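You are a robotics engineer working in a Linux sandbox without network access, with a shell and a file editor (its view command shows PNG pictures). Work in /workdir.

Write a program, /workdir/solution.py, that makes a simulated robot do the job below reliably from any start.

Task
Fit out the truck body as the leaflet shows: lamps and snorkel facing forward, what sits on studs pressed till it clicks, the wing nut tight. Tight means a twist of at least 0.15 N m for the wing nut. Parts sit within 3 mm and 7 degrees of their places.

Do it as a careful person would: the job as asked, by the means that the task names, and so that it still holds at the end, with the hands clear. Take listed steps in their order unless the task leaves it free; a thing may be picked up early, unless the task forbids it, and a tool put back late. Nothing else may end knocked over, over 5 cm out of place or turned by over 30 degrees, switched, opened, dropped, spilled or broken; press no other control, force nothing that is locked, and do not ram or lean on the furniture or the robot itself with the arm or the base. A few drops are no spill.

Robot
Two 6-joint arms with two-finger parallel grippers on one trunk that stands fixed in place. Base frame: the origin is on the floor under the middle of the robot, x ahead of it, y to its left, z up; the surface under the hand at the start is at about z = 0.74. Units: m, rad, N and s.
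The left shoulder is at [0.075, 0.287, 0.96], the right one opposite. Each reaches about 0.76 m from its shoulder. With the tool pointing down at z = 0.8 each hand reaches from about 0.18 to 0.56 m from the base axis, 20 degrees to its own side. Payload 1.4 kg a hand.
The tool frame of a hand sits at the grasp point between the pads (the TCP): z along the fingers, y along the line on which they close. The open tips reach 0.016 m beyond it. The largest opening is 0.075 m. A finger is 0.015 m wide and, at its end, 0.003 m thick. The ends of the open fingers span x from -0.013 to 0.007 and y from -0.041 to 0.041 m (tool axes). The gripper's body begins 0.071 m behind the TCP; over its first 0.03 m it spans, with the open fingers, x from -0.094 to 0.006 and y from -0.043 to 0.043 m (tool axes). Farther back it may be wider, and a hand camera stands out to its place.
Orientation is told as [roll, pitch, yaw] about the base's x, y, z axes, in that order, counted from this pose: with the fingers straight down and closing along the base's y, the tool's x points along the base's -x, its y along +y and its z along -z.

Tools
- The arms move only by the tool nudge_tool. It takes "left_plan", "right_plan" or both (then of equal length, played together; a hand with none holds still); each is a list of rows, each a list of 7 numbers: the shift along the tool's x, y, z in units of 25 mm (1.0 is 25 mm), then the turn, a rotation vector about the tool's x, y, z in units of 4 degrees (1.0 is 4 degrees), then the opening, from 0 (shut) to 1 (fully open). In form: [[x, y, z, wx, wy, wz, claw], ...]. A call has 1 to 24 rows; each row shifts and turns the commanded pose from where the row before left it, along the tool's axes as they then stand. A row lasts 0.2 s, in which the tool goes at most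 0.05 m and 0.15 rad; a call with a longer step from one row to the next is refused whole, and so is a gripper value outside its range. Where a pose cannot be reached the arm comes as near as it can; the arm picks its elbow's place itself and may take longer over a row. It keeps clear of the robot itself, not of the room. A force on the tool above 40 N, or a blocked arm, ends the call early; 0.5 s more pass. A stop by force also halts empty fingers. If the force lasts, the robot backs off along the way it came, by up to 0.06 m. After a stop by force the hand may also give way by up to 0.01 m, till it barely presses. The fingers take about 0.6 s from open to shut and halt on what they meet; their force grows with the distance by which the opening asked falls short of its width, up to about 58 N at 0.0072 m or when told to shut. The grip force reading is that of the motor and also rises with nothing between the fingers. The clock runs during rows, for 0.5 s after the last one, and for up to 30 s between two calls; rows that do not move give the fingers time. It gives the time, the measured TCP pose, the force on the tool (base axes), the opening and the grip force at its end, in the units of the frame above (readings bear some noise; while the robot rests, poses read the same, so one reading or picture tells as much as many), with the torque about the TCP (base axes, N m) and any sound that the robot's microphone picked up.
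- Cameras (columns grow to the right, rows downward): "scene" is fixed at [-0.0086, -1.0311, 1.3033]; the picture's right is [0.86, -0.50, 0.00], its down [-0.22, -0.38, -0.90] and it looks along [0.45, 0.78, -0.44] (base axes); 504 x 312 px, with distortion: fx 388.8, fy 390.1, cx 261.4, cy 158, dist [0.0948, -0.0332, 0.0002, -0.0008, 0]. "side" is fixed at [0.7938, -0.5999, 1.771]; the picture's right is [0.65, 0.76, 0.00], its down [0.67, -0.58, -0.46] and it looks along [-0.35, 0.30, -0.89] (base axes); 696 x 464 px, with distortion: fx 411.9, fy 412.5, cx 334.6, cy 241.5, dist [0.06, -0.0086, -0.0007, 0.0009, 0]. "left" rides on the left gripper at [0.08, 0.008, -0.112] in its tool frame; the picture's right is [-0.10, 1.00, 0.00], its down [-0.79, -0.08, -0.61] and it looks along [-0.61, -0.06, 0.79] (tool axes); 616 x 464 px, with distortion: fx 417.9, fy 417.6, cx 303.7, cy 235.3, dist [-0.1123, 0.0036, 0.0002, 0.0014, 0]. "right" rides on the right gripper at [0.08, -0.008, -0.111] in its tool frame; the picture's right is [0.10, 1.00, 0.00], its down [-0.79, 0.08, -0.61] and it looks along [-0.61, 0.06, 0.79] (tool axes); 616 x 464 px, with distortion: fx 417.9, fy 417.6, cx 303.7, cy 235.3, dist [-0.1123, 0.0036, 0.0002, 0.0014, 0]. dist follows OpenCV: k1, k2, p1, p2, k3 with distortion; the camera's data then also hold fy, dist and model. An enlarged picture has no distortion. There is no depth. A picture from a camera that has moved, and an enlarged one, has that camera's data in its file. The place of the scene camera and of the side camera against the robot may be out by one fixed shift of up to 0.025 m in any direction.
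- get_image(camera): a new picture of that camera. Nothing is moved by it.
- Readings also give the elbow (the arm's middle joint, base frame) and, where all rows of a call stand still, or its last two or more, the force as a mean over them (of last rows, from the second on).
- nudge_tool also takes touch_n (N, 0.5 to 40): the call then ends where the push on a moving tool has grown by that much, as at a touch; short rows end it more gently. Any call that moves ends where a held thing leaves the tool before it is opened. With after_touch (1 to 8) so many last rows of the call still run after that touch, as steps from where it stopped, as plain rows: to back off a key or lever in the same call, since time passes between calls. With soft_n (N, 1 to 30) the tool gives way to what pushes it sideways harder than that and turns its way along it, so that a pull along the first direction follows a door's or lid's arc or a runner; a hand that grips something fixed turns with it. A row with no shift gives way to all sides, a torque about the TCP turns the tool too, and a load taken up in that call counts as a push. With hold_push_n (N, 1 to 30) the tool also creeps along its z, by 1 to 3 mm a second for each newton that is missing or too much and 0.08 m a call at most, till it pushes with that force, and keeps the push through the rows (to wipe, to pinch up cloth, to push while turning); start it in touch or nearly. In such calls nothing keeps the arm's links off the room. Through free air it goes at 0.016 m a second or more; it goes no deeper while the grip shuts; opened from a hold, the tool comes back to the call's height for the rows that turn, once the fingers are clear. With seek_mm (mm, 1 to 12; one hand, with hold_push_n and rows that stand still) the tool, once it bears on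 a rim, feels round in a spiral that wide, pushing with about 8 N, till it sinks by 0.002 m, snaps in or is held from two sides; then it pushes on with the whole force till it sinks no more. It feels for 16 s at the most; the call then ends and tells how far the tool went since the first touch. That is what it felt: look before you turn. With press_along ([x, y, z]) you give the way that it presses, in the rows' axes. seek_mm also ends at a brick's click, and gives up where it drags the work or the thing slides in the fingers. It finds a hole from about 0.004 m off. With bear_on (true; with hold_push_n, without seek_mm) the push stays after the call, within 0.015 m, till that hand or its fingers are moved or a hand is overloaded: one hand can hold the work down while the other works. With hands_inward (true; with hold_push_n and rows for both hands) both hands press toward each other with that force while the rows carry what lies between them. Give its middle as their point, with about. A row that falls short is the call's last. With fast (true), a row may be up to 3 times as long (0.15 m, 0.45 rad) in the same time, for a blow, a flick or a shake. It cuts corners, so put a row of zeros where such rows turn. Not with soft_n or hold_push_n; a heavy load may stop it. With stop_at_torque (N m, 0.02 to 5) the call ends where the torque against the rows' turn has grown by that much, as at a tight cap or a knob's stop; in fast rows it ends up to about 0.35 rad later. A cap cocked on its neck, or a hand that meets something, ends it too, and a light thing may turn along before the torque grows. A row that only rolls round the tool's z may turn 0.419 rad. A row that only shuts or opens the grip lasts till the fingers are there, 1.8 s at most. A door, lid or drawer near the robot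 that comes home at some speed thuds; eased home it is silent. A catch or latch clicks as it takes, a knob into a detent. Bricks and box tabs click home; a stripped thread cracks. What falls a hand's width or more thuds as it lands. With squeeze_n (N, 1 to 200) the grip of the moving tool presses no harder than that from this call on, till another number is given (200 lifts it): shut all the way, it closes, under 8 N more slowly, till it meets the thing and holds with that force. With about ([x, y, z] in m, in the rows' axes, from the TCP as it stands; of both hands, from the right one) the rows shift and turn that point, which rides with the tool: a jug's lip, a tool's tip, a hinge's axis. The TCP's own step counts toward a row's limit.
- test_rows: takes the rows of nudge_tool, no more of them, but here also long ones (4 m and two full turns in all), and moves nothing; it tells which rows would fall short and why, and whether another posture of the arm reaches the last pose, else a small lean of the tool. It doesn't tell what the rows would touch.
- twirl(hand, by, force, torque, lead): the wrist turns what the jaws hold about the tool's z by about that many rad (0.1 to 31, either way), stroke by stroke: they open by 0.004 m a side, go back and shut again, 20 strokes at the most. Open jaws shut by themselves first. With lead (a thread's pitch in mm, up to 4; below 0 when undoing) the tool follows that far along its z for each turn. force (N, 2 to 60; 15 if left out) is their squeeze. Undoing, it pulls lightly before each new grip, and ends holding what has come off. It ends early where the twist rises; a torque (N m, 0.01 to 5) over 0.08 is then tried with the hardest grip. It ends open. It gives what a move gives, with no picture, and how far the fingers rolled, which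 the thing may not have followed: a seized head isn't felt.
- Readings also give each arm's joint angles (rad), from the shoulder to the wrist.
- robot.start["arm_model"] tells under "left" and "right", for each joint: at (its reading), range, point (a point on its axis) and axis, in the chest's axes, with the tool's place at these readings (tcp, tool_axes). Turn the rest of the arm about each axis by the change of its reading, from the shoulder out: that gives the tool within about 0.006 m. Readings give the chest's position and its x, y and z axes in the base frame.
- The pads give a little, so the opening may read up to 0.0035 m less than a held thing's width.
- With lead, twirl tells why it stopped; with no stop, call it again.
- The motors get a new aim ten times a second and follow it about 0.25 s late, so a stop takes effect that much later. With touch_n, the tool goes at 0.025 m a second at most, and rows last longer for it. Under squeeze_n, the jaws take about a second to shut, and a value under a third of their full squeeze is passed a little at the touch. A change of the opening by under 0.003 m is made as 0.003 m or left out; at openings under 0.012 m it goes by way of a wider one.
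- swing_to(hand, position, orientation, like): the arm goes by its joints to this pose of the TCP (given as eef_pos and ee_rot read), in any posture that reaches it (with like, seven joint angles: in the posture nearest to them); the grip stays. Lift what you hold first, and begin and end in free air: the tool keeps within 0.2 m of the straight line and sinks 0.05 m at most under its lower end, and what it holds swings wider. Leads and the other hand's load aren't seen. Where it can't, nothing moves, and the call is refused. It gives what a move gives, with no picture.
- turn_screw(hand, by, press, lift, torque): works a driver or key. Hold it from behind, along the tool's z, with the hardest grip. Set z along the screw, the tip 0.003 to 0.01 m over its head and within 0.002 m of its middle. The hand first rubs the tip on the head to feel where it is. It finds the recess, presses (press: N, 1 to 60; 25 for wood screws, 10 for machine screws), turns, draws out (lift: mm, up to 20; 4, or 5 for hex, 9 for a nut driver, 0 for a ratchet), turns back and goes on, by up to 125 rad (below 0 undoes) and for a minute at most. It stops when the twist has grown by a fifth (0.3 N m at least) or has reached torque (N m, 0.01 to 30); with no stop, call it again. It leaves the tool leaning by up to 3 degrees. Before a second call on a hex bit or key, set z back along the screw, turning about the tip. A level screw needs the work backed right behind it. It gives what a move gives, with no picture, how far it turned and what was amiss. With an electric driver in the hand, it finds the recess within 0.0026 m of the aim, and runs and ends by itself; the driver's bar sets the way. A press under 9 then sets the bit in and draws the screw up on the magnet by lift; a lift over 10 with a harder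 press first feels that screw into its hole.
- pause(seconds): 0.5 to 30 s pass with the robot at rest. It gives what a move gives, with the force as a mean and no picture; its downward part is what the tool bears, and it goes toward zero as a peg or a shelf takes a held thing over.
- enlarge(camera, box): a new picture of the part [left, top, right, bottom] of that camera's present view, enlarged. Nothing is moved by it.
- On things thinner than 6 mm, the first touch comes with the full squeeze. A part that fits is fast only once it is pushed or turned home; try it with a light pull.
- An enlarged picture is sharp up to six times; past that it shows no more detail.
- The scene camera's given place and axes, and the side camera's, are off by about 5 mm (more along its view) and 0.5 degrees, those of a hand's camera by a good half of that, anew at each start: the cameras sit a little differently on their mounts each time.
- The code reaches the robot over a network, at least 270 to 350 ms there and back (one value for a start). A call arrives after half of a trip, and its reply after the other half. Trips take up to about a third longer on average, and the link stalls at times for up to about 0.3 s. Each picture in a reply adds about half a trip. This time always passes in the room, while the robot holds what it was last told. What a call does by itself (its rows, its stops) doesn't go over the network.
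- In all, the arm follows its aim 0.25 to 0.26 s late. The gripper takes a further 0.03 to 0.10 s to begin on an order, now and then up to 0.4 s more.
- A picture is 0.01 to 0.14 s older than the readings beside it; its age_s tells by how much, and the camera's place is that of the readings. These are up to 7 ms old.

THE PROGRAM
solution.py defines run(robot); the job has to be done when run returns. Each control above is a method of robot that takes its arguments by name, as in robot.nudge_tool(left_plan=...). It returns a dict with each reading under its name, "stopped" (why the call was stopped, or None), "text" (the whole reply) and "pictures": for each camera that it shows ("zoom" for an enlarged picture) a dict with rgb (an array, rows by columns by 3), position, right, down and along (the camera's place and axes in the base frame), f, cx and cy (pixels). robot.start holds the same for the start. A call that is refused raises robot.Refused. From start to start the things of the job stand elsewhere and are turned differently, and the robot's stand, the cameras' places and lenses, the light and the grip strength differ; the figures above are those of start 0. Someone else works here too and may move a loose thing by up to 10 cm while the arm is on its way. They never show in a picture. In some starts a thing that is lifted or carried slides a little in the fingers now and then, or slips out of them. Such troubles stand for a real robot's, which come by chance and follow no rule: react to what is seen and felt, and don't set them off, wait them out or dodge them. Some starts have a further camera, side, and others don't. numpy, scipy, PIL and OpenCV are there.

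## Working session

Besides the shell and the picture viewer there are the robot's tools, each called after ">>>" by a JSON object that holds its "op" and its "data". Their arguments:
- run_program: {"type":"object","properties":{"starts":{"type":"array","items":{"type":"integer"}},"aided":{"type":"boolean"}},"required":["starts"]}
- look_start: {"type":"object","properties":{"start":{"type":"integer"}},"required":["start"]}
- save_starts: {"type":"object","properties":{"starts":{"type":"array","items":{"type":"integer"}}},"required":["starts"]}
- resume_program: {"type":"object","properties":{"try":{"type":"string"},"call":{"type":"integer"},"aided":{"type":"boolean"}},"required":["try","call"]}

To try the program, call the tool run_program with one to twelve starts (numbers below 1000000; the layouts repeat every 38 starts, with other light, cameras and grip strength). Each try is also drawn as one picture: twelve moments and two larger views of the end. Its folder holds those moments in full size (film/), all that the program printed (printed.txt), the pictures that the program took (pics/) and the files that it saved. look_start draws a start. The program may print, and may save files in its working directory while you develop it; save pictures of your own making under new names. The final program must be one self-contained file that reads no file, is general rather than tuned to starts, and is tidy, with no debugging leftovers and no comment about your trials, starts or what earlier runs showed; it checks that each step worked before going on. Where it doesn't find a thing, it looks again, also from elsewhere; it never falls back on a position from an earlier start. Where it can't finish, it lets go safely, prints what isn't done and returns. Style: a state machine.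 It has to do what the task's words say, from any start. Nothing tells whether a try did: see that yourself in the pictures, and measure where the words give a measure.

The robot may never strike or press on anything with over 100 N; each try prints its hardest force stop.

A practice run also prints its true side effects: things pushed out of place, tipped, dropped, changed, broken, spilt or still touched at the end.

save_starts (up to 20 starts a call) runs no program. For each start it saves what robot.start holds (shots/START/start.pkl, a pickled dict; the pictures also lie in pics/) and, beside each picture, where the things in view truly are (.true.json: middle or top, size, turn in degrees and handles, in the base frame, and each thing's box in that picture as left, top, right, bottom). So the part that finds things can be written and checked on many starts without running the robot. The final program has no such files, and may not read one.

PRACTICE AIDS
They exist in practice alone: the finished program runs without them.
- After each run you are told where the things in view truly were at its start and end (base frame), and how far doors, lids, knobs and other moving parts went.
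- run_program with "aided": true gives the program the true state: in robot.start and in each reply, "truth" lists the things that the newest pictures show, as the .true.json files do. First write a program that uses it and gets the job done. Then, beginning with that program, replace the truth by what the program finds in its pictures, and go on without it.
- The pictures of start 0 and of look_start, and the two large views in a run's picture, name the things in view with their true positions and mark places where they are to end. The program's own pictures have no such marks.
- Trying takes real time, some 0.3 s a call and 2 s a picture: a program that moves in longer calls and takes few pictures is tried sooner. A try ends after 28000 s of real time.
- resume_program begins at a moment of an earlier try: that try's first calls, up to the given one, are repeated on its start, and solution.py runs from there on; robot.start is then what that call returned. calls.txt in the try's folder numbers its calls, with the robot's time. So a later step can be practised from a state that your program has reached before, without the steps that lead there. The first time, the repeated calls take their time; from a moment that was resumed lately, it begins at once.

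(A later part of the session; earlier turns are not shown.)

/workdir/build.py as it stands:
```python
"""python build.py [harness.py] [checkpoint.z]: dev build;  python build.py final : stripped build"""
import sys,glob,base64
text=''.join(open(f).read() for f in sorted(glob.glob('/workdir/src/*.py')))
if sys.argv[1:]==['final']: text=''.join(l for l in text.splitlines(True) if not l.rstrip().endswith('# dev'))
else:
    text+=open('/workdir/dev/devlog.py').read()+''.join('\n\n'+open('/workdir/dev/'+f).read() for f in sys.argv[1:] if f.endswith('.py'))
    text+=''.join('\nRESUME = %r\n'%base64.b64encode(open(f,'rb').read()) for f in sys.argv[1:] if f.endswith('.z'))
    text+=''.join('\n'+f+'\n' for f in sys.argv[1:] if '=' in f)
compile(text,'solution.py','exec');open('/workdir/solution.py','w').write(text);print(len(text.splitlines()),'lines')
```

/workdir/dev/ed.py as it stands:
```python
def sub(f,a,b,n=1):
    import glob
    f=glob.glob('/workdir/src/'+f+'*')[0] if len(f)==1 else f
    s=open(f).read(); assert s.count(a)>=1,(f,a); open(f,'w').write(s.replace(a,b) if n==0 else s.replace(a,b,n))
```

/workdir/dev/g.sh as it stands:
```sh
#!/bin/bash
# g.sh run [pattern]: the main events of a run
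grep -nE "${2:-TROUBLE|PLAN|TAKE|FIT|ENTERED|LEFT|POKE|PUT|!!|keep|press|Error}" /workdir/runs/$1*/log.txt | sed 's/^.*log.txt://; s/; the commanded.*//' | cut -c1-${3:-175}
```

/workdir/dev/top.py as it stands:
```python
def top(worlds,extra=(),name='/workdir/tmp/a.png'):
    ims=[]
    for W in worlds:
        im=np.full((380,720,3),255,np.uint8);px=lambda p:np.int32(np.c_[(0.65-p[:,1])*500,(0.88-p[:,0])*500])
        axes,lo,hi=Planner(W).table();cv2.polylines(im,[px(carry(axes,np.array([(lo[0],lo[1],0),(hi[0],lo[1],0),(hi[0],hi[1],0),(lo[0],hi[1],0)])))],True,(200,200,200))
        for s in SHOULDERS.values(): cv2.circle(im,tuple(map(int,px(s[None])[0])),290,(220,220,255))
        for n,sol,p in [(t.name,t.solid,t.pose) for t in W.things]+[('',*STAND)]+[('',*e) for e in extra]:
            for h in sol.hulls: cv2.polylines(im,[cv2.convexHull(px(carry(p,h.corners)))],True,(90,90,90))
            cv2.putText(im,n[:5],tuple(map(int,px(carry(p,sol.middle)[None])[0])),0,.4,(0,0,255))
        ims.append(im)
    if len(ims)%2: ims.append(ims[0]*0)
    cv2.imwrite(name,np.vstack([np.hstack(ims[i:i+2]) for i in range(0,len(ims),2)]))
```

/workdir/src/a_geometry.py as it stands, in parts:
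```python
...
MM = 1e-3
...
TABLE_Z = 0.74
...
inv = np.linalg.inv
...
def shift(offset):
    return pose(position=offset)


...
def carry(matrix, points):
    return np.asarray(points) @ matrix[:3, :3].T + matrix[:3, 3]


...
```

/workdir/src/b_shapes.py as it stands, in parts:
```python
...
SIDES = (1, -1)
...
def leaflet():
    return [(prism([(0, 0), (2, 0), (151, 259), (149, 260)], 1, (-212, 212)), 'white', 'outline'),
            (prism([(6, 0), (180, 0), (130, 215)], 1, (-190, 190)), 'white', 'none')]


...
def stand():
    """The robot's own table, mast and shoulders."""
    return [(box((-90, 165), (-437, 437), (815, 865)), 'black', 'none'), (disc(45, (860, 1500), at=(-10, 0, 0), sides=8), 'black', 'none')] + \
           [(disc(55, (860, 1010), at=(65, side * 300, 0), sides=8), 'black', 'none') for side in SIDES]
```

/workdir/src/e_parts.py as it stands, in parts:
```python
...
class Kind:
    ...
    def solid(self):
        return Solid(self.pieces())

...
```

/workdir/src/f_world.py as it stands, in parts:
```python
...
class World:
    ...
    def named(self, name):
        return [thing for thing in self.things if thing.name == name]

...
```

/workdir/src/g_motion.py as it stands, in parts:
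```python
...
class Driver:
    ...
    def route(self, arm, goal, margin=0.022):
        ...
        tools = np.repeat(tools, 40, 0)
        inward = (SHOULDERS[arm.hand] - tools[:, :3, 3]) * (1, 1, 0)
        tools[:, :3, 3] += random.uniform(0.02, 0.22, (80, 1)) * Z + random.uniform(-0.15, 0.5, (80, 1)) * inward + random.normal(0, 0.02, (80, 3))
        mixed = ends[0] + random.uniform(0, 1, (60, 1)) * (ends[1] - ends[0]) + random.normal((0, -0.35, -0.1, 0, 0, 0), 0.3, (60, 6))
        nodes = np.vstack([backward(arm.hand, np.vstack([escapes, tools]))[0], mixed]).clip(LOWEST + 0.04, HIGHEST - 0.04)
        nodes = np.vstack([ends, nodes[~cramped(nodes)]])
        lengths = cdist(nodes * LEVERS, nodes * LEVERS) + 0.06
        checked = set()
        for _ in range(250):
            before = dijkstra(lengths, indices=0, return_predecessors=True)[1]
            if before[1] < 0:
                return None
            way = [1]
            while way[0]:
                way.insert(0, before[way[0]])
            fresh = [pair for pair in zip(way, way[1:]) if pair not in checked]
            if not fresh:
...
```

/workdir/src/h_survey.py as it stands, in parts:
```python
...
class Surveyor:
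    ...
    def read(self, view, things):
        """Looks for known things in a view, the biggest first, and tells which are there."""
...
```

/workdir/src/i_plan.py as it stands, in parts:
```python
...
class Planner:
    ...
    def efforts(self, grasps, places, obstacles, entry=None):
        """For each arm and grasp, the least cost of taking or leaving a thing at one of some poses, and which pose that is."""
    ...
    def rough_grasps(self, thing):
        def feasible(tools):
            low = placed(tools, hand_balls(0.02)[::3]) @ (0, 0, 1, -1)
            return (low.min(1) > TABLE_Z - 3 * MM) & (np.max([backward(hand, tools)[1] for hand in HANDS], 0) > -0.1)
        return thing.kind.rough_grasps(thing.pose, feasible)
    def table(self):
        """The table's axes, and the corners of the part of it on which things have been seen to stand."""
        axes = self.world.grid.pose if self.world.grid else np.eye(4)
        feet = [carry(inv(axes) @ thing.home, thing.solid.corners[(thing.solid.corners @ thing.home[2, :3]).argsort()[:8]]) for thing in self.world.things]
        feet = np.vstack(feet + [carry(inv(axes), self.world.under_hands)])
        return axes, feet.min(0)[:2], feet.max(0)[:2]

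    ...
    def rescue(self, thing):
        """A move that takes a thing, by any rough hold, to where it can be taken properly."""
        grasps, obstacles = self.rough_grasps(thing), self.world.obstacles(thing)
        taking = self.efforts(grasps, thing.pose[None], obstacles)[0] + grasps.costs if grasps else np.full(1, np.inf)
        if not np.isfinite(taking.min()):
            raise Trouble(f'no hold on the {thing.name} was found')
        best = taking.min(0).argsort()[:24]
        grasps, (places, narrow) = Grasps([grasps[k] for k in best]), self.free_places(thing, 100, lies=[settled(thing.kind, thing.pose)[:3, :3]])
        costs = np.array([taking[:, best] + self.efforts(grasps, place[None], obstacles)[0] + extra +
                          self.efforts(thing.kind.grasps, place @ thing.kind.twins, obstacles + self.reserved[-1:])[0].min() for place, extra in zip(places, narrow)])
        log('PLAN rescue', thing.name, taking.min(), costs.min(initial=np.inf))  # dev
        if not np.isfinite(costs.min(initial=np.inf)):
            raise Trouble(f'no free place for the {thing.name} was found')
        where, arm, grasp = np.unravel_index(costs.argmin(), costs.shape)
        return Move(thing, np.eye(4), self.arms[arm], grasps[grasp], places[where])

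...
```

View /workdir/tmp/a.png

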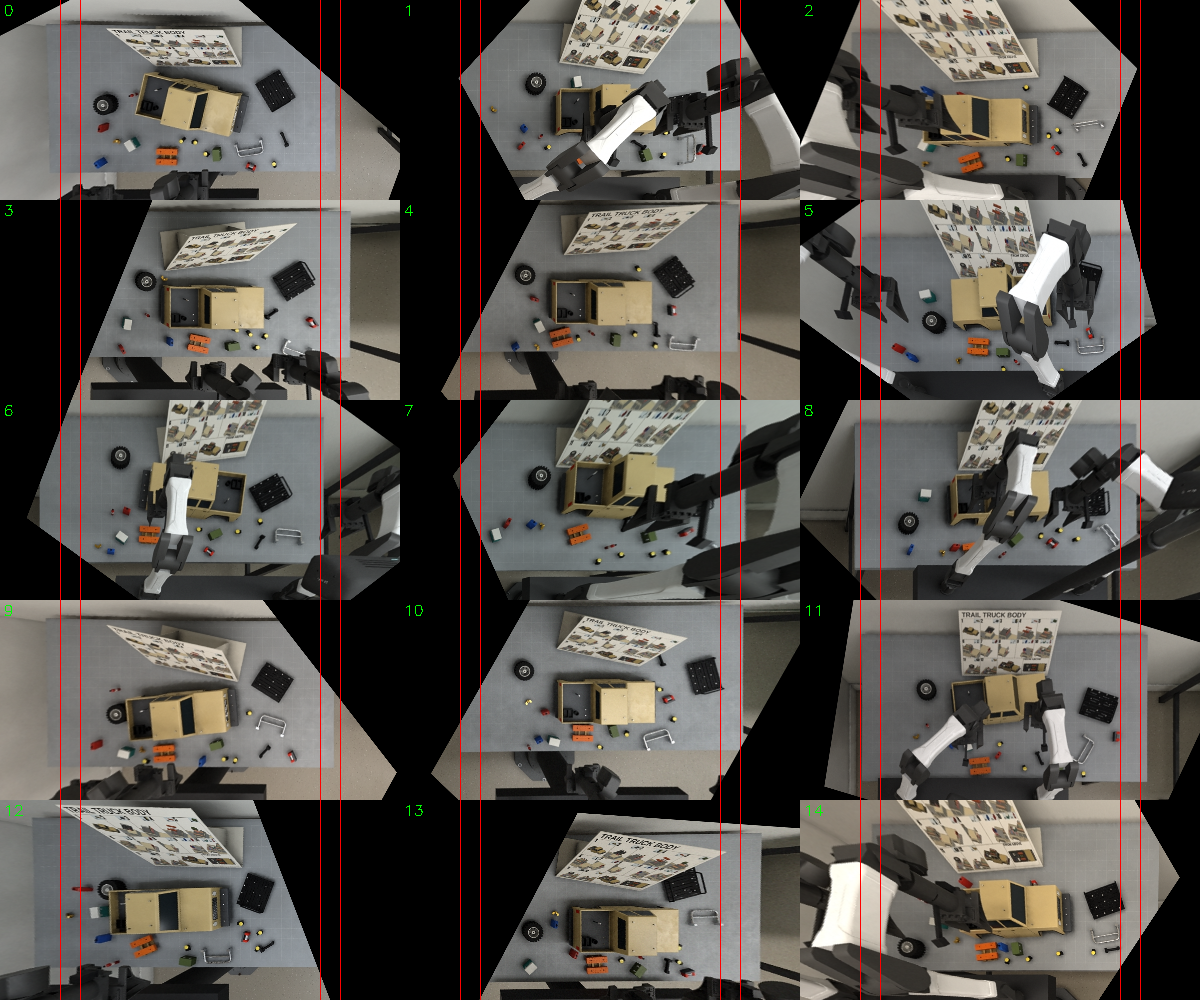

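```bash
cd /workdir; cat > tmp/e1.py <<'EOF'
exec(open('dev/ed.py').read())
sub('i','''        """The table's axes, and the corners of the part of it on which things have been seen to stand."""''',
'''        """The table's axes, and the corners of a part of it that is sure: where things stood, and to both sides of the leaflet."""''')
sub('i','''        feet = np.vstack(feet + [carry(inv(axes), self.world.under_hands)])
''','''        sides = [carry(inv(axes), leaflet.middle) + 0.56 * side * Y for leaflet in self.world.named('leaflet') for side in SIDES]
        feet = np.vstack(feet + sides + [carry(inv(axes), self.world.under_hands)])
''')
sub('g','for _ in range(250):','for _ in range(130):')
sub('i','''            return (low.min(1) > TABLE_Z - 3 * MM) &''','''            return (low.min(1) > carry(thing.pose, thing.solid.corners)[:, 2].min() - 3 * MM) &''')
sub('i','''costs = np.array([taking[:, best] + self.efforts(grasps, place[None], obstacles)[0]''','''costs = np.array([taking[:, best] + self.efforts(grasps, shift(4 * MM * Z) @ place[None], obstacles)[0]''')
EOF
python tmp/e1.py; python build.py 'UNTIL=16' 'FAILS=5' 'DUMP=False'
```

```text
2883 lines
```

>>> {"op": "run_program", "data": {"starts": [0,13,21,7], "aided": true}}

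```text
start 0: the program ran to its end; ended at 1142 s after 325 calls; force stops 0; side effects: none; picture: runs/045_start0/film.png
truly, at the start (base frame, m): truck body middle [0.56, -0.126, 0.818], turned -104.0 degrees; fuel can middle [0.44, 0.321, 0.763], turned -100.0 degrees; water can middle [0.27, 0.335, 0.763], turned -54.0 degrees; model extinguisher middle [0.596, 0.177, 0.763], turned -40.0 degrees; spare tyre middle [0.549, 0.311, 0.757], turned -94.0 degrees; roof rack middle [0.612, -0.508, 0.756], turned -59.0 degrees; spot lamp middle [0.303, -0.168, 0.747], turned -122.0 degrees; spot lamp middle [0.371, -0.049, 0.747], turned -43.0 degrees; spot lamp middle [0.251, -0.501, 0.747], turned -157.0 degrees; spot lamp middle [0.362, -0.111, 0.747], turned 95.0 degrees; recovery board middle [0.27, 0.024, 0.756], turned -92.0 degrees; recovery board middle [0.32, 0.022, 0.756], turned -92.0 degrees; cargo case middle [0.304, -0.221, 0.754], turned 5.0 degrees; snorkel middle [0.374, -0.552, 0.748], turned 111.0 degrees; winch middle [0.239, -0.387, 0.751], turned -24.0 degrees; bull bar middle [0.328, -0.382, 0.748], turned -170.0 degrees
truly, at the end (base frame, m): truck body middle [0.526, -0.138, 0.818], turned -98.0 degrees; fuel can middle [0.44, 0.321, 0.763], turned -100.0 degrees; water can middle [0.27, 0.335, 0.763], turned -54.0 degrees; model extinguisher middle [0.596, 0.177, 0.763], turned -40.0 degrees; spare tyre middle [0.549, 0.311, 0.757], turned -94.0 degrees; roof rack middle [0.612, -0.508, 0.756], turned -59.0 degrees; spot lamp middle [0.303, -0.168, 0.747], turned -122.0 degrees; spot lamp middle [0.374, -0.63, 0.747], turned 27.0 degrees; spot lamp middle [0.251, -0.501, 0.747], turned -157.0 degrees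; spot lamp middle [0.362, -0.111, 0.747], turned 95.0 degrees; recovery board middle [0.27, 0.024, 0.756], turned -92.0 degrees; recovery board middle [0.32, 0.022, 0.756], turned -92.0 degrees; cargo case middle [0.304, -0.221, 0.754], turned 5.0 degrees; snorkel middle [0.374, -0.552, 0.748], turned 111.0 degrees; winch middle [0.239, -0.387, 0.751], turned -24.0 degrees; bull bar middle [0.328, -0.382, 0.748], turned -170.0 degrees
t 1137.7 cpu 686 pics 213 fitted 0 failures 5

start 13: the program ran to its end; ended at 728 s after 227 calls; force stops 0; side effects: none; picture: runs/045_start13/film.png
truly, at the start (base frame, m): truck body middle [0.439, -0.143, 0.818], turned -90.0 degrees; fuel can middle [0.309, 0.079, 0.763], turned -110.0 degrees; water can middle [0.453, 0.171, 0.763], turned -98.0 degrees; model extinguisher middle [0.295, -0.233, 0.763], turned -63.0 degrees; spare tyre middle [0.416, 0.275, 0.757], turned -160.0 degrees; roof rack middle [0.637, -0.456, 0.756], turned 14.0 degrees; spot lamp middle [0.27, -0.162, 0.747], turned -56.0 degrees; spot lamp middle [0.39, -0.419, 0.747], turned -143.0 degrees; spot lamp middle [0.334, -0.441, 0.747], turned -23.0 degrees; spot lamp middle [0.26, -0.442, 0.747], turned -118.0 degrees; recovery board middle [0.226, -0.038, 0.756], turned -86.0 degrees; recovery board middle [0.276, -0.035, 0.756], turned -86.0 degrees; cargo case middle [0.224, -0.238, 0.754], turned 142.0 degrees; snorkel middle [0.24, -0.387, 0.748], turned -96.0 degrees; winch middle [0.208, -0.482, 0.751], turned -166.0 degrees; bull bar middle [0.477, -0.569, 0.748], turned 1.0 degrees
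truly, at the end (base frame, m): truck body middle [0.439, -0.143, 0.818], turned -90.0 degrees; fuel can middle [0.309, 0.079, 0.763], turned -110.0 degrees; water can middle [0.453, 0.171, 0.763], turned -98.0 degrees; model extinguisher middle [0.295, -0.233, 0.763], turned -63.0 degrees; spare tyre middle [0.416, 0.275, 0.757], turned -160.0 degrees; roof rack middle [0.439, -0.135, 0.906], turned -90.0 degrees; spot lamp middle [0.27, -0.162, 0.747], turned -56.0 degrees; spot lamp middle [0.39, -0.419, 0.747], turned -143.0 degrees; spot lamp middle [0.334, -0.441, 0.747], turned -23.0 degrees; spot lamp middle [0.26, -0.442, 0.747], turned -118.0 degrees; recovery board middle [0.226, -0.038, 0.756], turned -86.0 degrees; recovery board middle [0.276, -0.035, 0.756], turned -86.0 degrees; cargo case middle [0.224, -0.238, 0.754], turned 142.0 degrees; snorkel middle [0.24, -0.387, 0.748], turned -96.0 degrees; winch middle [0.208, -0.482, 0.751], turned -166.0 degrees; bull bar middle [0.477, -0.569, 0.748], turned 1.0 degrees
t 727.5 cpu 400 pics 116 fitted 1 failures 5

start 21: the program ran to its end; ended at 2627 s after 1181 calls; force stops 0; side effects: none; picture: runs/045_start21/film.png
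truly, at the start (base frame, m): truck body middle [0.624, -0.024, 0.818], turned 85.0 degrees; fuel can middle [0.426, 0.128, 0.763], turned 46.0 degrees; water can middle [0.317, 0.291, 0.763], turned -44.0 degrees; model extinguisher middle [0.332, 0.044, 0.763], turned -78.0 degrees; spare tyre middle [0.507, 0.419, 0.757], turned 140.0 degrees; roof rack middle [0.549, -0.524, 0.756], turned 60.0 degrees; spot lamp middle [0.292, -0.065, 0.747], turned -159.0 degrees; spot lamp middle [0.455, -0.339, 0.747], turned 104.0 degrees; spot lamp middle [0.468, -0.133, 0.747], turned -100.0 degrees; spot lamp middle [0.399, -0.405, 0.747], turned -162.0 degrees; recovery board middle [0.407, 0.017, 0.756], turned -111.0 degrees; recovery board middle [0.454, -0.001, 0.756], turned -111.0 degrees; cargo case middle [0.322, 0.173, 0.754], turned -146.0 degrees; snorkel middle [0.417, -0.26, 0.748], turned -130.0 degrees; winch middle [0.33, -0.146, 0.751], turned -163.0 degrees; bull bar middle [0.29, -0.35, 0.748], turned -160.0 degrees
truly, at the end (base frame, m): truck body middle [0.469, -0.12, 0.818], turned 85.0 degrees; fuel can middle [0.268, 0.131, 0.763], turned -28.0 degrees; water can middle [0.317, 0.291, 0.763], turned -44.0 degrees; model extinguisher middle [0.332, 0.044, 0.763], turned -78.0 degrees; spare tyre middle [0.507, 0.419, 0.757], turned 140.0 degrees; roof rack middle [0.468, -0.128, 0.906], turned 85.0 degrees; spot lamp middle [0.492, -0.07, 0.916], turned 85.0 degrees; spot lamp middle [0.416, -0.064, 0.916], turned 84.0 degrees; spot lamp middle [0.454, -0.067, 0.916], turned 83.0 degrees; spot lamp middle [0.53, -0.074, 0.916], turned 87.0 degrees; recovery board middle [0.42, -0.134, 0.905], turned -95.0 degrees; recovery board middle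 [0.514, -0.142, 0.905], turned 85.0 degrees; cargo case middle [0.459, -0.136, 0.92], turned -95.0 degrees; snorkel middle [0.412, -0.462, 0.775], turned 131.0 degrees; winch middle [0.33, -0.146, 0.751], turned -164.0 degrees; bull bar middle [0.29, -0.35, 0.748], turned -160.0 degrees
t 2625.0 cpu 617 pics 380 fitted 7 failures 5

start 7: the program ran to its end; ended at 948 s after 347 calls; force stops 0; side effects: none; picture: runs/045_start7/film.png
truly, at the start (base frame, m): truck body middle [0.564, -0.01, 0.818], turned -94.0 degrees; fuel can middle [0.434, 0.487, 0.763], turned 64.0 degrees; water can middle [0.428, 0.372, 0.763], turned 143.0 degrees; model extinguisher middle [0.321, -0.009, 0.763], turned 125.0 degrees; spare tyre middle [0.653, 0.332, 0.757], turned 148.0 degrees; roof rack middle [0.541, -0.412, 0.756], turned 179.0 degrees; spot lamp middle [0.252, 0.037, 0.747], turned 178.0 degrees; spot lamp middle [0.298, -0.298, 0.747], turned 46.0 degrees; spot lamp middle [0.287, -0.229, 0.747], turned -137.0 degrees; spot lamp middle [0.285, -0.075, 0.747], turned -128.0 degrees; recovery board middle [0.359, 0.132, 0.756], turned -73.0 degrees; recovery board middle [0.407, 0.146, 0.756], turned -73.0 degrees; cargo case middle [0.375, -0.205, 0.754], turned -165.0 degrees; snorkel middle [0.435, -0.095, 0.748], turned -107.0 degrees; winch middle [0.397, -0.391, 0.751], turned -149.0 degrees; bull bar middle [0.272, -0.508, 0.748], turned -118.0 degrees
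truly, at the end (base frame, m): truck body middle [0.564, -0.01, 0.818], turned -94.0 degrees; fuel can middle [0.434, 0.487, 0.763], turned 64.0 degrees; water can middle [0.428, 0.372, 0.763], turned 143.0 degrees; model extinguisher middle [0.321, -0.009, 0.763], turned 125.0 degrees; spare tyre middle [0.653, 0.332, 0.757], turned 148.0 degrees; roof rack middle [0.541, -0.412, 0.756], turned 179.0 degrees; spot lamp middle [0.252, 0.037, 0.747], turned 178.0 degrees; spot lamp middle [0.298, -0.298, 0.747], turned 46.0 degrees; spot lamp middle [0.287, -0.229, 0.747], turned -137.0 degrees; spot lamp middle [0.285, -0.075, 0.747], turned -128.0 degrees; recovery board middle [0.385, 0.137, 0.756], turned -74.0 degrees; recovery board middle [0.292, 0.188, 0.744], turned -108.0 degrees; cargo case middle [0.309, 0.065, 0.754], turned -100.0 degrees; snorkel middle [0.316, 0.263, 0.775], turned -9.0 degrees; winch middle [0.291, -0.506, 0.761], turned -160.0 degrees; bull bar middle [0.272, -0.508, 0.748], turned -118.0 degrees
t 947.0 cpu 332 pics 143 fitted 0 failures 5
```

```bash
cd /workdir; for s in 0 13 7; do echo == $s; dev/g.sh 045_start$s "TROUBLE|BERTH|PLAN|TAKE|FIT|ENTERED|LEFT|POKE|PUT|!!|keep|Error|  tow" 200 | tail -42; done
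```

```text
== 0
178: 177.1 == keep 46 0 
179: 177.1 BERTH [0.56 -0.12] [0.48 -0.16] ['lamp']
180: 177.1 PLAN lamp direct inf best 4.42 further 4.14 take 0.00 final 0.33 211
181: 177.1 TAKE lamp right (2.5, 0, 18.6) [0 1 0] lean 0.15 q [0.58 0.77 1.66 0.74 1.60 1.43]
205: 231.6 PUT lamp [0.39 -0.62 0.75] lean 1.24
217: 271.4 == keep 73 0 
218: 271.4 PLAN tow [3.52 3.42 3.32 0.32]
219: 271.4 TAKE truck left (-105, -92.4, 80) [0 1 0] lean 29.99 q [-0.51 1.08 0.80 1.10 2.10 1.24]
248: 302.6 TROUBLE tow the left arm does not get where it should
249: 306.3 == keep 90 0 
250: 306.3 BERTH [0.56 -0.12] [0.48 -0.16] []
251: 306.3 PLAN tow [3.73 4.12 4.44 1.44]
252: 306.3 TAKE truck left (-125, -92.4, 80) [0 1 0] lean 59.97 q [-0.33 1.02 1.12 0.84 2.63 1.37]
283: 338.5   tow [6.49 1.75 0 0 0 -1.14] [3.25 0.88 0 0 0 -0.57] [13.10 3 -2.20] TRUE [7.4, 0.3, -0.3] c [0.549, -0.128, 0.818] yaw -101.0 tilt 0 z [0.74, 0.896]
287: 341.4   tow [2.83 0.20 0 0 0 -1.27] [4.66 0.98 0 0 0 -1.21] [12.10 5.30 -0.60] TRUE [7.4, 1.5, -0.3] c [0.543, -0.13, 0.818] yaw -100.0 tilt 0 z [0.74, 0.896]
291: 344.3   tow [2.10 -1.22 0 0 0 -0.20] [5.71 0.37 0 0 0 -1.31] [12.30 5.20 -0.40] TRUE [10.4, 1.9, -0.3] c [0.537, -0.133, 0.818] yaw -99.0 tilt 0 z [0.74, 0.896]
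295: 347.2 TROUBLE tow the truck is not where it was
511: 548.5 == keep 169 0 
512: 548.5 TROUBLE choose the truck was not found
741: 744.9 == keep 219 0 
742: 744.9 TROUBLE choose the truck was not found
961: 936.2 == keep 271 0 
962: 936.2 TROUBLE choose the truck was not found
1175:1137.7 == keep 325 0 
== 13
580: 623.5 == keep 192 1 
581: 623.5 BERTH [0.45 -0.14] [0.45 -0.14] []
582: 623.5 PLAN lamp direct 4.38 best 4.14 further 3.83 take 0.00 final 0.24 211
583: 623.5 TAKE lamp right (2.5, 0, 18.6) [0 1 0] lean 7.69 q [-0.34 0.31 2.49 0.31 1.72 -1.41]
584: 638.4   !! nudge_tool None ['head pan, tilt: [-0.29, 1.094]']
585: 642.3   !! nudge_tool None ['head pan, tilt: [-0.29, 1.094]']
597: 646.7   !! nudge_tool None ['head pan, tilt: [-0.29, 1.094]']
600: 649.1   !! nudge_tool None ['head pan, tilt: [-0.29, 1.094]']
602: 650.8   !! nudge_tool None ['head pan, tilt: [-0.29, 1.094]']
604: 652.4   !! nudge_tool None ['head pan, tilt: [-0.29, 1.094]']
606: 654.1   !! nudge_tool None ['head pan, tilt: [-0.29, 1.094]']
608: 655.8   !! nudge_tool None ['head pan, tilt: [-0.29, 1.094]']
611: 655.8 TROUBLE fetch the right arm does not get where it should
612: 655.8 == keep 203 1 
613: 655.8 BERTH [0.45 -0.14] [0.45 -0.14] []
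614: 655.8 PLAN lamp direct 4.50 best 4.21 further 3.75 take 0.00 final 0.18 211
615: 655.8 TAKE lamp right (2.5, 0, 18.6) [0 1 0] lean 7.28 q [-0.49 0.65 1.91 0.65 1.59 -0.07]
616: 670.8   !! nudge_tool None ['head pan, tilt: [-0.29, 1.094]']
617: 676.5   !! nudge_tool None ['head pan, tilt: [-0.29, 1.094]']
618: 678.1   !! nudge_tool None ['head pan, tilt: [-0.29, 1.094]']
627: 682.0   !! nudge_tool None ['head pan, tilt: [-0.29, 1.094]']
630: 684.7   !! nudge_tool None ['head pan, tilt: [-0.29, 1.094]']
632: 686.4   !! nudge_tool None ['head pan, tilt: [-0.29, 1.094]']
634: 688.0   !! nudge_tool None ['head pan, tilt: [-0.29, 1.094]']
636: 689.7   !! nudge_tool None ['head pan, tilt: [-0.29, 1.094]']
638: 691.3   !! nudge_tool None ['head pan, tilt: [-0.29, 1.094]']
641: 691.3 TROUBLE fetch the right arm does not get where it should
642: 691.3 == keep 215 1 
643: 691.3 BERTH [0.45 -0.14] [0.45 -0.14] []
644: 691.3 PLAN lamp direct 4.51 best 4.30 further 3.76 take 0.00 final 0.18 211
645: 691.3 TAKE lamp right (2.5, 0, 18.6) [0 0.97 0.26] lean 0.18 q [-0.46 0.50 2.12 0.45 1.59 1.80]
646: 705.5   !! nudge_tool None ['head pan, tilt: [-0.29, 1.094]']
647: 711.4   !! nudge_tool None ['head pan, tilt: [-0.29, 1.094]']
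648: 714.0   !! nudge_tool None ['head pan, tilt: [-0.29, 1.094]']
657: 718.4   !! nudge_tool None ['head pan, tilt: [-0.29, 1.094]']
660: 720.8   !! nudge_tool None ['head pan, tilt: [-0.29, 1.094]']
662: 722.5   !! nudge_tool None ['head pan, tilt: [-0.29, 1.094]']
664: 724.1   !! nudge_tool None ['head pan, tilt: [-0.29, 1.094]']
666: 725.8   !! nudge_tool None ['head pan, tilt: [-0.29, 1.094]']
668: 727.5   !! nudge_tool None ['head pan, tilt: [-0.29, 1.094]']
671: 727.5 TROUBLE fetch the right arm does not get where it should
672: 727.5 == keep 227 1 
== 7
287: 351.4 PLAN case direct inf best 1.88 further 1.75 take 0.00 final 0.14 55
288: 351.4 TAKE case right (0, 0, 21) [0 1 0] lean 7.39 q [0.28 0.56 2.01 0.45 1.55 -0.02]
307: 373.7 PUT case [0.30 0.07 0.74] lean 7.78
322: 393.9 == keep 120 0 
323: 393.9 PLAN winch direct inf best 4.15 further 2.55 take 0.00 final 0.13 170
324: 393.9 TAKE winch right (0, 0, 18) [0 1 0] lean 48.12 q [-0.54 0.48 2.43 -0.24 0.83 -0.93]
347: 428.2 PUT winch [0.27 -0.52 0.74] lean 45.28
362: 458.2 == keep 151 0 
363: 458.2 PLAN rack direct inf best inf further 0.00 take 0.00 final 0.08 44
364: 458.2 PLAN board direct inf best 5.76 further 5.00 take 0.01 final 0.23 197
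365: 458.2 TAKE board left (0, 0, 5) [0 1 0] lean 7.81 q [-0.45 0.65 1.79 0.60 1.69 0.79]
391: 491.6 TROUBLE fetch the fingers missed the board
392: 496.6 == keep 167 0 
393: 496.6 BERTH [0.55 -0.01] [0.42 -0.24] ['rack', 'board', 'board', 'pallet']
394: 496.6 PLAN rack direct inf best inf further 0.00 take 0.00 final 0.08 43
395: 496.6 PLAN board direct inf best 7.26 further 5.00 take 0.55 final 0.23 207
396: 496.6 TAKE board left (0, 0, 5) [0 1 0] lean 7.66 q [-0.45 0.65 1.80 0.60 1.69 0.79]
425: 535.7 TROUBLE fetch the fingers missed the board
426: 540.6 == keep 185 0 
427: 540.6 BERTH [0.56 -0.01] [0.42 -0.24] ['rack', 'board', 'board', 'pallet']
428: 540.6 PLAN rack direct inf best inf further 0.00 take 0.00 final 0.08 37
429: 540.6 PLAN board direct inf best 5.93 further 3.10 take 0.64 final 0.23 211
430: 540.6 TAKE board left (0, 0, 5) [0 1 0] lean 37.53 q [-0.23 0.49 2.20 0.00 2.09 0.76]
465: 585.2 PUT board [0.29 0.19 0.74] lean 38.85
487: 603.0 == keep 211 0 
488: 603.0 PLAN board direct inf best 5.66 further 5.00 take 0.05 final 0.23 211
489: 603.0 TAKE board left (0, 0, 5) [0 1 0] lean 0.23 q [-0.59 0.64 1.84 0.66 1.59 0.65]
516: 628.2   !! nudge_tool stopped in row 4 (left hand): the held thing left the tool
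517: 628.2 TROUBLE fetch the left arm was stopped
647: 699.9 == keep 254 0 
648: 699.9 BERTH [0.55 -0.01] [0.42 -0.20] ['rack', 'pallet']
649: 699.9 PLAN rack direct inf best inf further 0.00 take 0.00 final 0.09 50
650: 699.9 PLAN pallet direct inf best 1.60 further 1.60 take 0.00 final 0.10 56
651: 699.9 TAKE pallet left (16, 0, 9) [1 0 0] lean 0.50 q [-0.34 0.69 1.80 0.64 1.59 -0.68]
679: 742.9 TROUBLE fetch the left arm does not get where it should
807: 824.2 == keep 299 0 
808: 824.2 BERTH [0.55 -0.01] [0.42 -0.20] ['rack', 'pallet']
809: 824.2 PLAN rack direct inf best inf further 0.00 take 0.00 final 0.09 40
810: 824.2 PLAN pallet direct inf best 2.47 further 2.06 take 0.10 final 0.51 48
811: 824.2 TAKE pallet left (-16, 0, 9) [1 0 0] lean 14.97 q [-0.48 0.60 1.92 0.43 1.41 -0.78]
838: 872.0 TROUBLE fetch the left arm does not get where it should
966: 947.0 == keep 347 0 
```

```bash
cd /workdir; dev/g.sh 045_start21 "TROUBLE|BERTH|FIT|ENTERED|LEFT|POKE|PUT|!!|Error|  tow|press" 190 | sed 's/ c \[.*\] yaw/ yaw/' | tail -100
```

```text
857:1052.8   tow [0.25 1.65 0 0 0 0.33] [-0.49 0.30 0 0 0 1.11] [1.20 6.60 3.20] TRUE [8.0, 2.0, -1.2] yaw 85.0 tilt 0 z [0.74, 0.896]
861:1055.6   tow [0.48 1.47 0 0 0 0.32] [-0.25 1.04 0 0 0 1.27] [0.20 1.70 4.30] TRUE [8.1, 1.8, -1.0] yaw 85.0 tilt 0 z [0.74, 0.896]
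866:1062.2 BERTH [0.46 -0.12] [0.46 -0.12] []
900:1097.2 FIT rack right lean 7.38 q [0.55 0.45 1.48 1.13 1.46 -0.96]
923:1116.2 ENTERED rack 0
928:1121.5 LEFT rack True False [15.52 10.26 1.39 0.10 -0.39 1.85] TRUE [9.4, 1.9, 0.1] yaw 87.0 tilt 0 z [0.89, 0.922]
929:1121.5 POKE rack right lean 0.18
946:1137.6   press 24.00 F [-1.80 -1.50 23.80] clicks 0
947:1139.2   press 26.31 F [-0.38 0.03 26.43] clicks 0
952:1144.4 LEFT rack True False [15.95 9.93 0.59 -0.15 -0.29 1.75] TRUE [9.2, 1.9, 0.6] yaw 87.0 tilt 0 z [0.89, 0.922]
953:1144.4 POKE rack right lean 9.98
971:1159.5   press 24.00 F [-3.10 -2.30 24.60] clicks 0
972:1161.1   press 25.51 F [-1.45 -0.65 25.49] clicks 0
977:1166.1 LEFT rack True False [16.05 9.70 0.97 -0.10 -0.10 1.87] TRUE [9.0, 1.7, 0.2] yaw 87.0 tilt 0 z [0.89, 0.922]
978:1166.1 POKE rack right lean 9.91
989:1183.8   press 24.00 F [-0.10 -0.30 26.30] clicks 0
990:1185.5   press 28.56 F [-1.67 -0.62 27.85] clicks 0
995:1190.5 LEFT rack True False [16.86 10.51 0.81 -0.18 -0.22 1.76] TRUE [9.8, 0.9, 0.3] yaw 87.0 tilt 0 z [0.89, 0.922]
996:1190.5 TROUBLE check the rack did not click
998:1190.5 BERTH [0.46 -0.12] [0.46 -0.12] []
1034:1216.8 FIT rack right lean 7.45 q [0.54 0.44 1.49 1.12 1.45 -0.96]
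1066:1233.0 ENTERED rack 0
1071:1238.6 LEFT rack True False [-0.49 0.72 2.41 -0.00 -0.38 0.20] TRUE [8.6, 2.2, -0.5] yaw 85.0 tilt 0 z [0.891, 0.923]
1072:1238.6 POKE rack right lean 0.17
1086:1261.8   !! nudge_tool None ['heard: snap']
1087:1261.8   press 24.00 F [-3.50 -1.90 23.80] clicks 1
1092:1266.8 LEFT rack True True [0.18 0.26 1.19 -0.00 -0.33 0.18] TRUE [9.2, 1.6, -0.2] yaw 85.0 tilt 0 z [0.89, 0.922]
1119:1294.5 FIT lamp left lean 22.02 q [-0.87 0.61 1.23 0.83 1.62 0.79]
1152:1333.5   !! nudge_tool None ['heard: snap']
1153:1333.5   press 16.61 F [-2.19 2 17.73] clicks 1
1154:1336.4 ENTERED lamp 0
1158:1341.5 LEFT lamp True True [-0.70 -0.49 -1.06 0.41 -1.62 -0.55] TRUE [7.8, 2.3, 0.9] yaw 84.0 tilt 0 z [0.901, 0.93]
1184:1365.2 FIT lamp left lean 54.10 q [-0.56 0.59 1.39 0.51 2.42 0.83]
1208:1393.8   press 13.20 F [-1.83 1.22 14.16] clicks 0
1224:1407.8   press 13.29 F [-1.92 0.83 13.95] clicks 0
1243:1426.7   press 13.41 F [-0.10 1.45 14.91] clicks 0
1244:1429.6 ENTERED lamp 2
1248:1434.8 LEFT lamp True False [-0.88 0.42 0.52 0.07 -3.62 -1.29] TRUE [8.6, 2.2, 1.7] yaw 84.0 tilt 0 z [0.902, 0.931]
1249:1434.8 POKE lamp right lean 10.37
1268:1469.6   !! nudge_tool None ['heard: snap']
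1269:1469.6   press 20.77 F [-2 -2 21] clicks 1
1273:1474.6 LEFT lamp True True [-0.19 -0.20 1.05 -0.26 -0.46 -1.04] TRUE [8.0, 0.9, 0.2] yaw 83.0 tilt 0 z [0.901, 0.93]
1299:1520.9 PUT lamp [0.36 0.60 0.75] lean 16.16
1336:1582.2 FIT lamp left lean 54.35 q [-0.52 0.74 1.16 0.61 2.43 0.89]
1388:1633.5   press 11.77 F [-3.27 1.14 12.94] clicks 0
1522:1754.4   press 11.76 F [-4.63 2.09 12.10] clicks 0
1558:1789.4   press 11.72 F [0.37 1.88 13.53] clicks 0
1559:1792.2 ENTERED lamp 4
1563:1797.5 LEFT lamp True False [1.39 0.69 1.47 1.12 -0.19 0.15] TRUE [8.9, -0.8, 0.7] yaw 85.0 tilt 0 z [0.902, 0.931]
1564:1797.5 POKE lamp right lean 19.15
1584:1829.4   !! nudge_tool None ['heard: snap']
1585:1829.4   press 18.57 F [-4.39 -2.24 19.42] clicks 1
1589:1834.5 LEFT lamp True True [-0.50 0.45 1.15 0.66 -0.36 0.19] TRUE [8.9, 1.3, 0.0] yaw 85.0 tilt 0 z [0.901, 0.93]
1619:1875.2 PUT lamp [0.46 -0.48 0.75] lean 7.43
1662:1943.8 PUT lamp [0.32 0.01 0.75] lean 6.57
1694:2023.5 FIT lamp left lean 60.43 q [-0.46 0.89 0.94 0.66 2.55 0.89]
1728:2057.6   press 11.29 F [1.18 0.45 12.65] clicks 0
1775:2088.8   press 11.11 F [-2.88 1.67 10.93] clicks 0
1823:2127.5   press 10.74 F [-1.99 1.51 11.05] clicks 0
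1824:2130.3 ENTERED lamp 2
1828:2135.5 LEFT lamp True False [1.68 1.68 1.48 0.90 -2.16 -0.66] TRUE [10.3, -1.5, 0.6] yaw 93.0 tilt 0 z [0.902, 0.931]
1829:2135.5 POKE lamp right lean 19.21
1846:2169.5   press 14.66 F [-4.41 -1.66 15.22] clicks 0
1850:2174.6 LEFT lamp True False [-0.96 0.36 1.19 0.71 -0.44 2.99] TRUE [9.2, 0.9, 0.9] yaw 88.0 tilt 0 z [0.902, 0.931]
1851:2174.6 POKE lamp right lean 19.32
1864:2197.6   !! nudge_tool None ['heard: snap']
1865:2197.6   press 17.22 F [1.55 0.62 19.75] clicks 1
1869:2202.6 LEFT lamp True True [0.25 0.45 0.97 0.61 -1.36 3.29] TRUE [9.2, 0.1, 0.1] yaw 87.0 tilt 0 z [0.901, 0.93]
1897:2228.6 FIT board right lean 0.95 q [0.53 0.59 1.29 1.25 1.58 -0.99]
1937:2257.6   !! nudge_tool None ['heard: snap']
1938:2257.6   press 24.00 F [-1.40 -0.90 23.10] clicks 1
1939:2260.5 ENTERED board 0
1944:2265.7 LEFT board True True [0.07 -0.18 0.62 0.34 -0.29 0.13] TRUE [8.4, 1.1, -0.3] yaw -95.0 tilt 0 z [0.901, 0.909]
1973:2296.0 FIT board right lean 6.23 q [0.21 0.76 1.02 1.32 1.46 1.84]
2008:2334.9   !! nudge_tool None ['heard: snap']
2009:2334.9   press 20.79 F [-6.50 -0.20 20.10] clicks 1
2010:2337.7 ENTERED board 0
2015:2342.7 LEFT board True True [-0.65 0.34 -1.22 0.28 0.95 -0.19] TRUE [9.4, 2.0, 1.4] yaw 85.0 tilt 0 z [0.901, 0.909]
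2034:2354.6 TROUBLE fetch the case is not where it was
2049:2364.1 BERTH [0.46 -0.12] [0.46 -0.12] []
2071:2391.6 TROUBLE fetch the right arm does not get where it should
2073:2395.4 BERTH [0.46 -0.12] [0.46 -0.12] []
2104:2437.6 FIT case left lean 51.23 q [-0.99 0.83 0.99 0.59 0.93 -0.70]
2141:2470.6   press 9.82 F [-1.62 2.91 11.72] clicks 0
2187:2500.3   press 10.26 F [-3.81 5.85 11.34] clicks 0
2213:2521.2   press 10.72 F [-0.82 1.85 11.92] clicks 0
2214:2524.0 ENTERED case 2
2218:2529.2 LEFT case True False [-1.46 -4.44 6.36 2.79 0.18 0.55] TRUE [5.9, 2.4, -1.4] yaw -95.0 tilt 18 z [0.901, 0.938]
2219:2529.2 POKE case right lean 12.14
2240:2563.1   press 24.00 F [-3.90 -2.20 23.90] clicks 0
2241:2564.7   press 28.42 F [-2.75 -0.79 26.82] clicks 0
2245:2569.7 LEFT case True False [-1.56 -5.34 6.39 6.17 1.94 1.48] TRUE [7.6, 1.6, -1.3] yaw -95.0 tilt 18 z [0.901, 0.938]
2246:2569.7 POKE case right lean 6.45
2264:2589.4   press 24.00 F [-2.80 -1.40 23.20] clicks 0
2265:2591.0   press 26.78 F [-1.79 0.09 25.72] clicks 0
2269:2596.0 LEFT case True False [-2.18 -3.96 5.08 9.98 2.63 -0.77] TRUE [7.2, 1.2, 0.1] yaw -95.0 tilt 18 z [0.901, 0.938]
2270:2596.0 POKE case right lean 10.32
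2289:2620.0   press 21.64 F [-2.70 -1.80 21] clicks 0
2297:2625.0 LEFT case True False [-1.34 -3.01 6.47 18.00 0.36 -0.17] TRUE [8.1, 1.5, -0.8] yaw -95.0 tilt 18 z [0.901, 0.938]
2298:2625.0 TROUBLE check the case did not click
```

```bash
cd /workdir; sed -n '219,248p;283,296p' runs/045_start0/log.txt | cut -c1-170 | grep -v "grid\|->"; echo; sed -n '583,611p' runs/045_start13/log.txt | cut -c1-150 | grep -v "grid\|->\|head"; echo; sed -n '651,679p' runs/045_start7/log.txt | cut -c1-150| grep -v "grid\|->\|head"; echo;  sed -n '2050,2071p' runs/045_start21/log.txt | cut -c1-150| grep -v "grid\|->\|head"
```

```text
 271.4 TAKE truck left (-105, -92.4, 80) [0 1 0] lean 29.99 q [-0.51 1.08 0.80 1.10 2.10 1.24]
 284.9    see left truck  0.74 1699.23 10.68 [0.57 -0.45 0.78 0.08 0.06 0.00]
 284.9    see left pallet  0.60 72.71 5.14 [0.27 -0.52 -0.48 0.02 -0.05 -0.04]
 284.9    see left board  0.80 139.53 0.67 [-0.01 0.17 0.17 0.43 -0.05 -0.08]
 284.9    see left board  0.81 27.33 0.28 [0.30 -0.33 0.00 0.38 0.24 0.07]
 284.9    see left bull bar  0.74 93.74 28.36 [1.72 0.28 0.68 -0.59 0.76 -0.66]
 284.9    see left case  0.77 227.57 1.76 [-0.17 -0.21 -0.35 -0.25 0.17 -0.02]
 284.9    see left snorkel  0.88 48.33 0.51 [-7.65 -2.69 -5.71 -0.25 -0.02 -0.12]
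 284.9    see left lamp  0.77 132.13 3.41 [-1.86 2.18 3.31 0.72 -1.71 0.50]
 284.9    see left lamp  0.71 120.21 1.08 [0.01 -0.13 -0.43 -0.49 -0.80 -0.80]
 284.9    see left truck  0.75 1932.85 2.81 [0.30 -0.00 0.22 -0.02 -0.03 0.04]
 289.0    see left truck  0.74 1858.47 2.87 [0.32 -0.20 0.47 0.08 -0.03 -0.01]
 291.4     trim 6.81 [0 -13 0 0 -5 12] [-1 -14 4 -1 -4 10]
 291.4   settled 1 1.21
 293.4    see left truck  0.73 1754.51 2.95 [0.50 -0.40 0.12 -0.03 0.00 -0.05]
 295.9     trim 7.05 [0 11 6 -10 15 -0] [4 1 12 -16 8 -6]
 297.6     trim 4.29 [-21 0 0 0 -55 -16] [-9 -1 0 -1 -52 -14]
 299.4     trim 7.25 [0 6 0 0 40 8] [3 -0 3 -1 14 2]
 301.0     trim 5.49 [-15 0 0 0 -15 2] [-3 0 -1 -1 -17 2]
 302.6     trim 7.66 [-13 0 0 0 1 -7] [-0 -0 0 0 1 -7]
 302.6   settled 5 7.31
 302.6 TROUBLE tow the left arm does not get where it should
 338.5   tow [6.49 1.75 0 0 0 -1.14] [3.25 0.88 0 0 0 -0.57] [13.10 3 -2.20] TRUE [7.4, 0.3, -0.3] c [0.549, -0.128, 0.818] yaw -101.0 tilt 0 z [0.74, 0.896]
 341.4    see left truck wide 0.46 732.28 0.99 [-2.53 4.54 0.30 -0.39 -0.19 1.56]
 341.4   tow [2.83 0.20 0 0 0 -1.27] [4.66 0.98 0 0 0 -1.21] [12.10 5.30 -0.60] TRUE [7.4, 1.5, -0.3] c [0.543, -0.13, 0.818] yaw -100.0 tilt 0 z [0.74, 0.896]
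 344.3    see left truck wide 0.49 740.50 1.02 [1.56 -4.66 2.02 -0.03 -0.40 -1.09]
 344.3   tow [2.10 -1.22 0 0 0 -0.20] [5.71 0.37 0 0 0 -1.31] [12.30 5.20 -0.40] TRUE [10.4, 1.9, -0.3] c [0.537, -0.133, 0.818] yaw -99.0 tilt 0 z [0.74, 0.896]
 347.2    see left truck wide 0.45 734.80 2.17 [-2.84 6.90 -1.60 -0.61 0.18 1.97]
 347.2 TROUBLE tow the truck is not where it was
 353.6    case 36

 623.5 TAKE lamp right (2.5, 0, 18.6) [0 1 0] lean 7.69 q [-0.34 0.31 2.49 0.31 1.72 -1.41]
 642.3    see right truck  0.60 188.79 1.90 [0.07 0.22 0.45 -0.02 -0.02 -0.05]
 642.3    see right winch  0.74 31.33 0.62 [-1.46 0.02 -0.20 -0.26 -0.22 0.43]
 642.3    see right snorkel  0.88 176.81 0.30 [0.39 0.52 0.03 -0.05 -0.15 0.15]
 642.3    see right case  0.85 150.58 1.31 [-0.54 0.97 0.47 0.42 -0.01 -0.20]
 642.3    see right lamp  0.76 166.11 0.70 [2.03 -0.10 -0.47 -0.09 -0.10 0.11]
 642.3    see right lamp  0.76 112.72 0.30 [0.90 -0.34 0.40 0.25 -0.22 0.09]
 642.3    see right lamp  0.78 91.89 1.42 [0.70 0.12 -0.71 -0.01 0.16 -0.22]
 642.3    see right lamp  0.86 162.14 0.78 [1.45 -0.06 -0.42 -0.40 -0.66 -0.34]
 646.7    see right lamp wide 0.87 157.53 1.45 [2.73 -0.68 -0.86 -0.30 -0.54 -0.06]
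 649.1     trim 17.83 [0 84 0 -72 15 0] [7 -1 -0 -12 16 5]
 650.8     trim 18.50 [-6 84 0 -60 0 0] [1 2 0 0 1 1]
 652.4     trim 18.18 [-6 83 0 -60 0 0] [0 0 -0 0 0 3]
 654.1     trim 18.18 [-6 83 0 -61 0 0] [-2 0 -0 2 -0 2]
 655.8     trim 18.16 [0 85 0 -63 8 0] [6 6 -0 -7 8 6]
 655.8   settled 5 17.41
 655.8 TROUBLE fetch the right arm does not get where it should

 699.9 TAKE pallet left (16, 0, 9) [1 0 0] lean 0.50 q [-0.34 0.69 1.80 0.64 1.59 -0.68]
 725.5    see left truck  0.74 182.31 2.39 [-0.28 -0.15 0.06 -0.01 0.19 0.03]
 725.5    see left board  0.82 49.75 4.13 [-1.25 -0.71 -1.23 -2.90 0.16 0.07]
 725.5    see left pallet  0.34 428.81 10.50 [-0.22 0.24 -0.45 0.85 -0.19 -0.89]
 725.5    see left snorkel  0.85 23.17 0.21 [0.07 -0.06 0.34 0.32 0.38 -0.00]
 725.5    see left nut  0.85 104.81 1.83 [-0.27 0.53 -0.29 -0.76 -0.56 0.64]
 725.5    see left pallet  0.34 429.75 7.37 [-0.19 0.13 -0.12 0.60 -0.20 -0.89]
 725.5    see left pallet wide 0.63 406.14 8.87 [-0.23 -8.55 0.05 0.60 -0.51 -0.90]
 730.0    see left pallet  0.61 392.65 0.23 [0.03 -0.09 0.05 0.09 0.04 0.07]
 732.3     trim 2.67 [7 0 0 0 -1 -4] [5 -0 1 1 -4 -5]
 732.3   settled 1 1.12
 734.3    see left pallet  0.61 390.41 0.11 [-0.08 -0.02 -0.06 -0.01 -0.00 0.07]
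 736.5     trim 11.48 [0 29 5 -27 0 0] [-2 0 0 -1 0 -1]
 738.1     trim 11.23 [0 28 4 -27 0 3] [0 0 -0 -0 -0 0]
 739.7     trim 11.15 [0 28 4 -26 0 2] [0 -0 1 -2 -0 0]
 741.3     trim 11.03 [0 28 4 -25 0 1] [0 0 -0 -0 1 1]
 742.9     trim 10.94 [0 27 4 -25 0 2] [-0 0 -0 -0 0 -0]
 742.9   settled 5 10.94
 742.9 TROUBLE fetch the left arm does not get where it should

2364.1 PLAN case direct 1.71 best 1.71 further 0.00 take 0.00 final 0.87 1
2364.1 TAKE case right (0, 0, 21) [0 1 0] lean 29.97 q [1.04 1.29 0.65 0.68 1.72 0.24]
2379.0    see right leaflet wide 0.31 72.41 8.00 [-13.34 -17.23 -0.32 -0.02 0.02 2.26]
2379.0    see right case  0.85 257.79 3.23 [0.05 0.64 -0.20 0.25 0.21 -0.08]
2379.0    see right pallet  0.82 178.86 0.91 [-0.34 -0.40 0.46 0.46 -0.10 -0.01]
2379.0    see right water can  0.86 177.77 1.31 [-0.09 0.08 0.35 -0.21 -0.15 -0.01]
2379.0    see right tyre  0.75 504.53 0.62 [0.57 0.67 -0.04 0.23 0.09 -0.01]
2379.0    see right cooler  0.83 150.27 0.51 [0.37 0.55 0.15 0.20 -0.28 0.21]
2379.0    see right nut  0.81 95.99 0.31 [0.80 -0.17 -2.01 0.40 -0.02 0.67]
2379.0    see right case  0.86 255.89 0.61 [0.23 0.13 -0.30 0.25 0.07 0.12]
2382.7    see right case wide 0.86 257.52 1.44 [0.28 0.98 0.27 0.18 0.03 0.06]
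2385.0     trim 6.84 [0 -3 -7 -10 3 -1] [2 -32 28 -28 2 1]
2386.8     trim 6.87 [0 12 3 -14 4 -3] [2 1 36 -19 7 -1]
2388.4     trim 7.77 [0 -0 -9 -16 0 1] [0 -28 5 -27 -0 7]
2390.0     trim 13.49 [0 22 0 0 2 -5] [0 18 14 -2 0 -5]
2391.6     trim 3.81 [3 0 0 -14 10 -8] [4 -1 19 -19 7 -5]
2391.6   settled 5 7.40
2391.6 TROUBLE fetch the right arm does not get where it should
```

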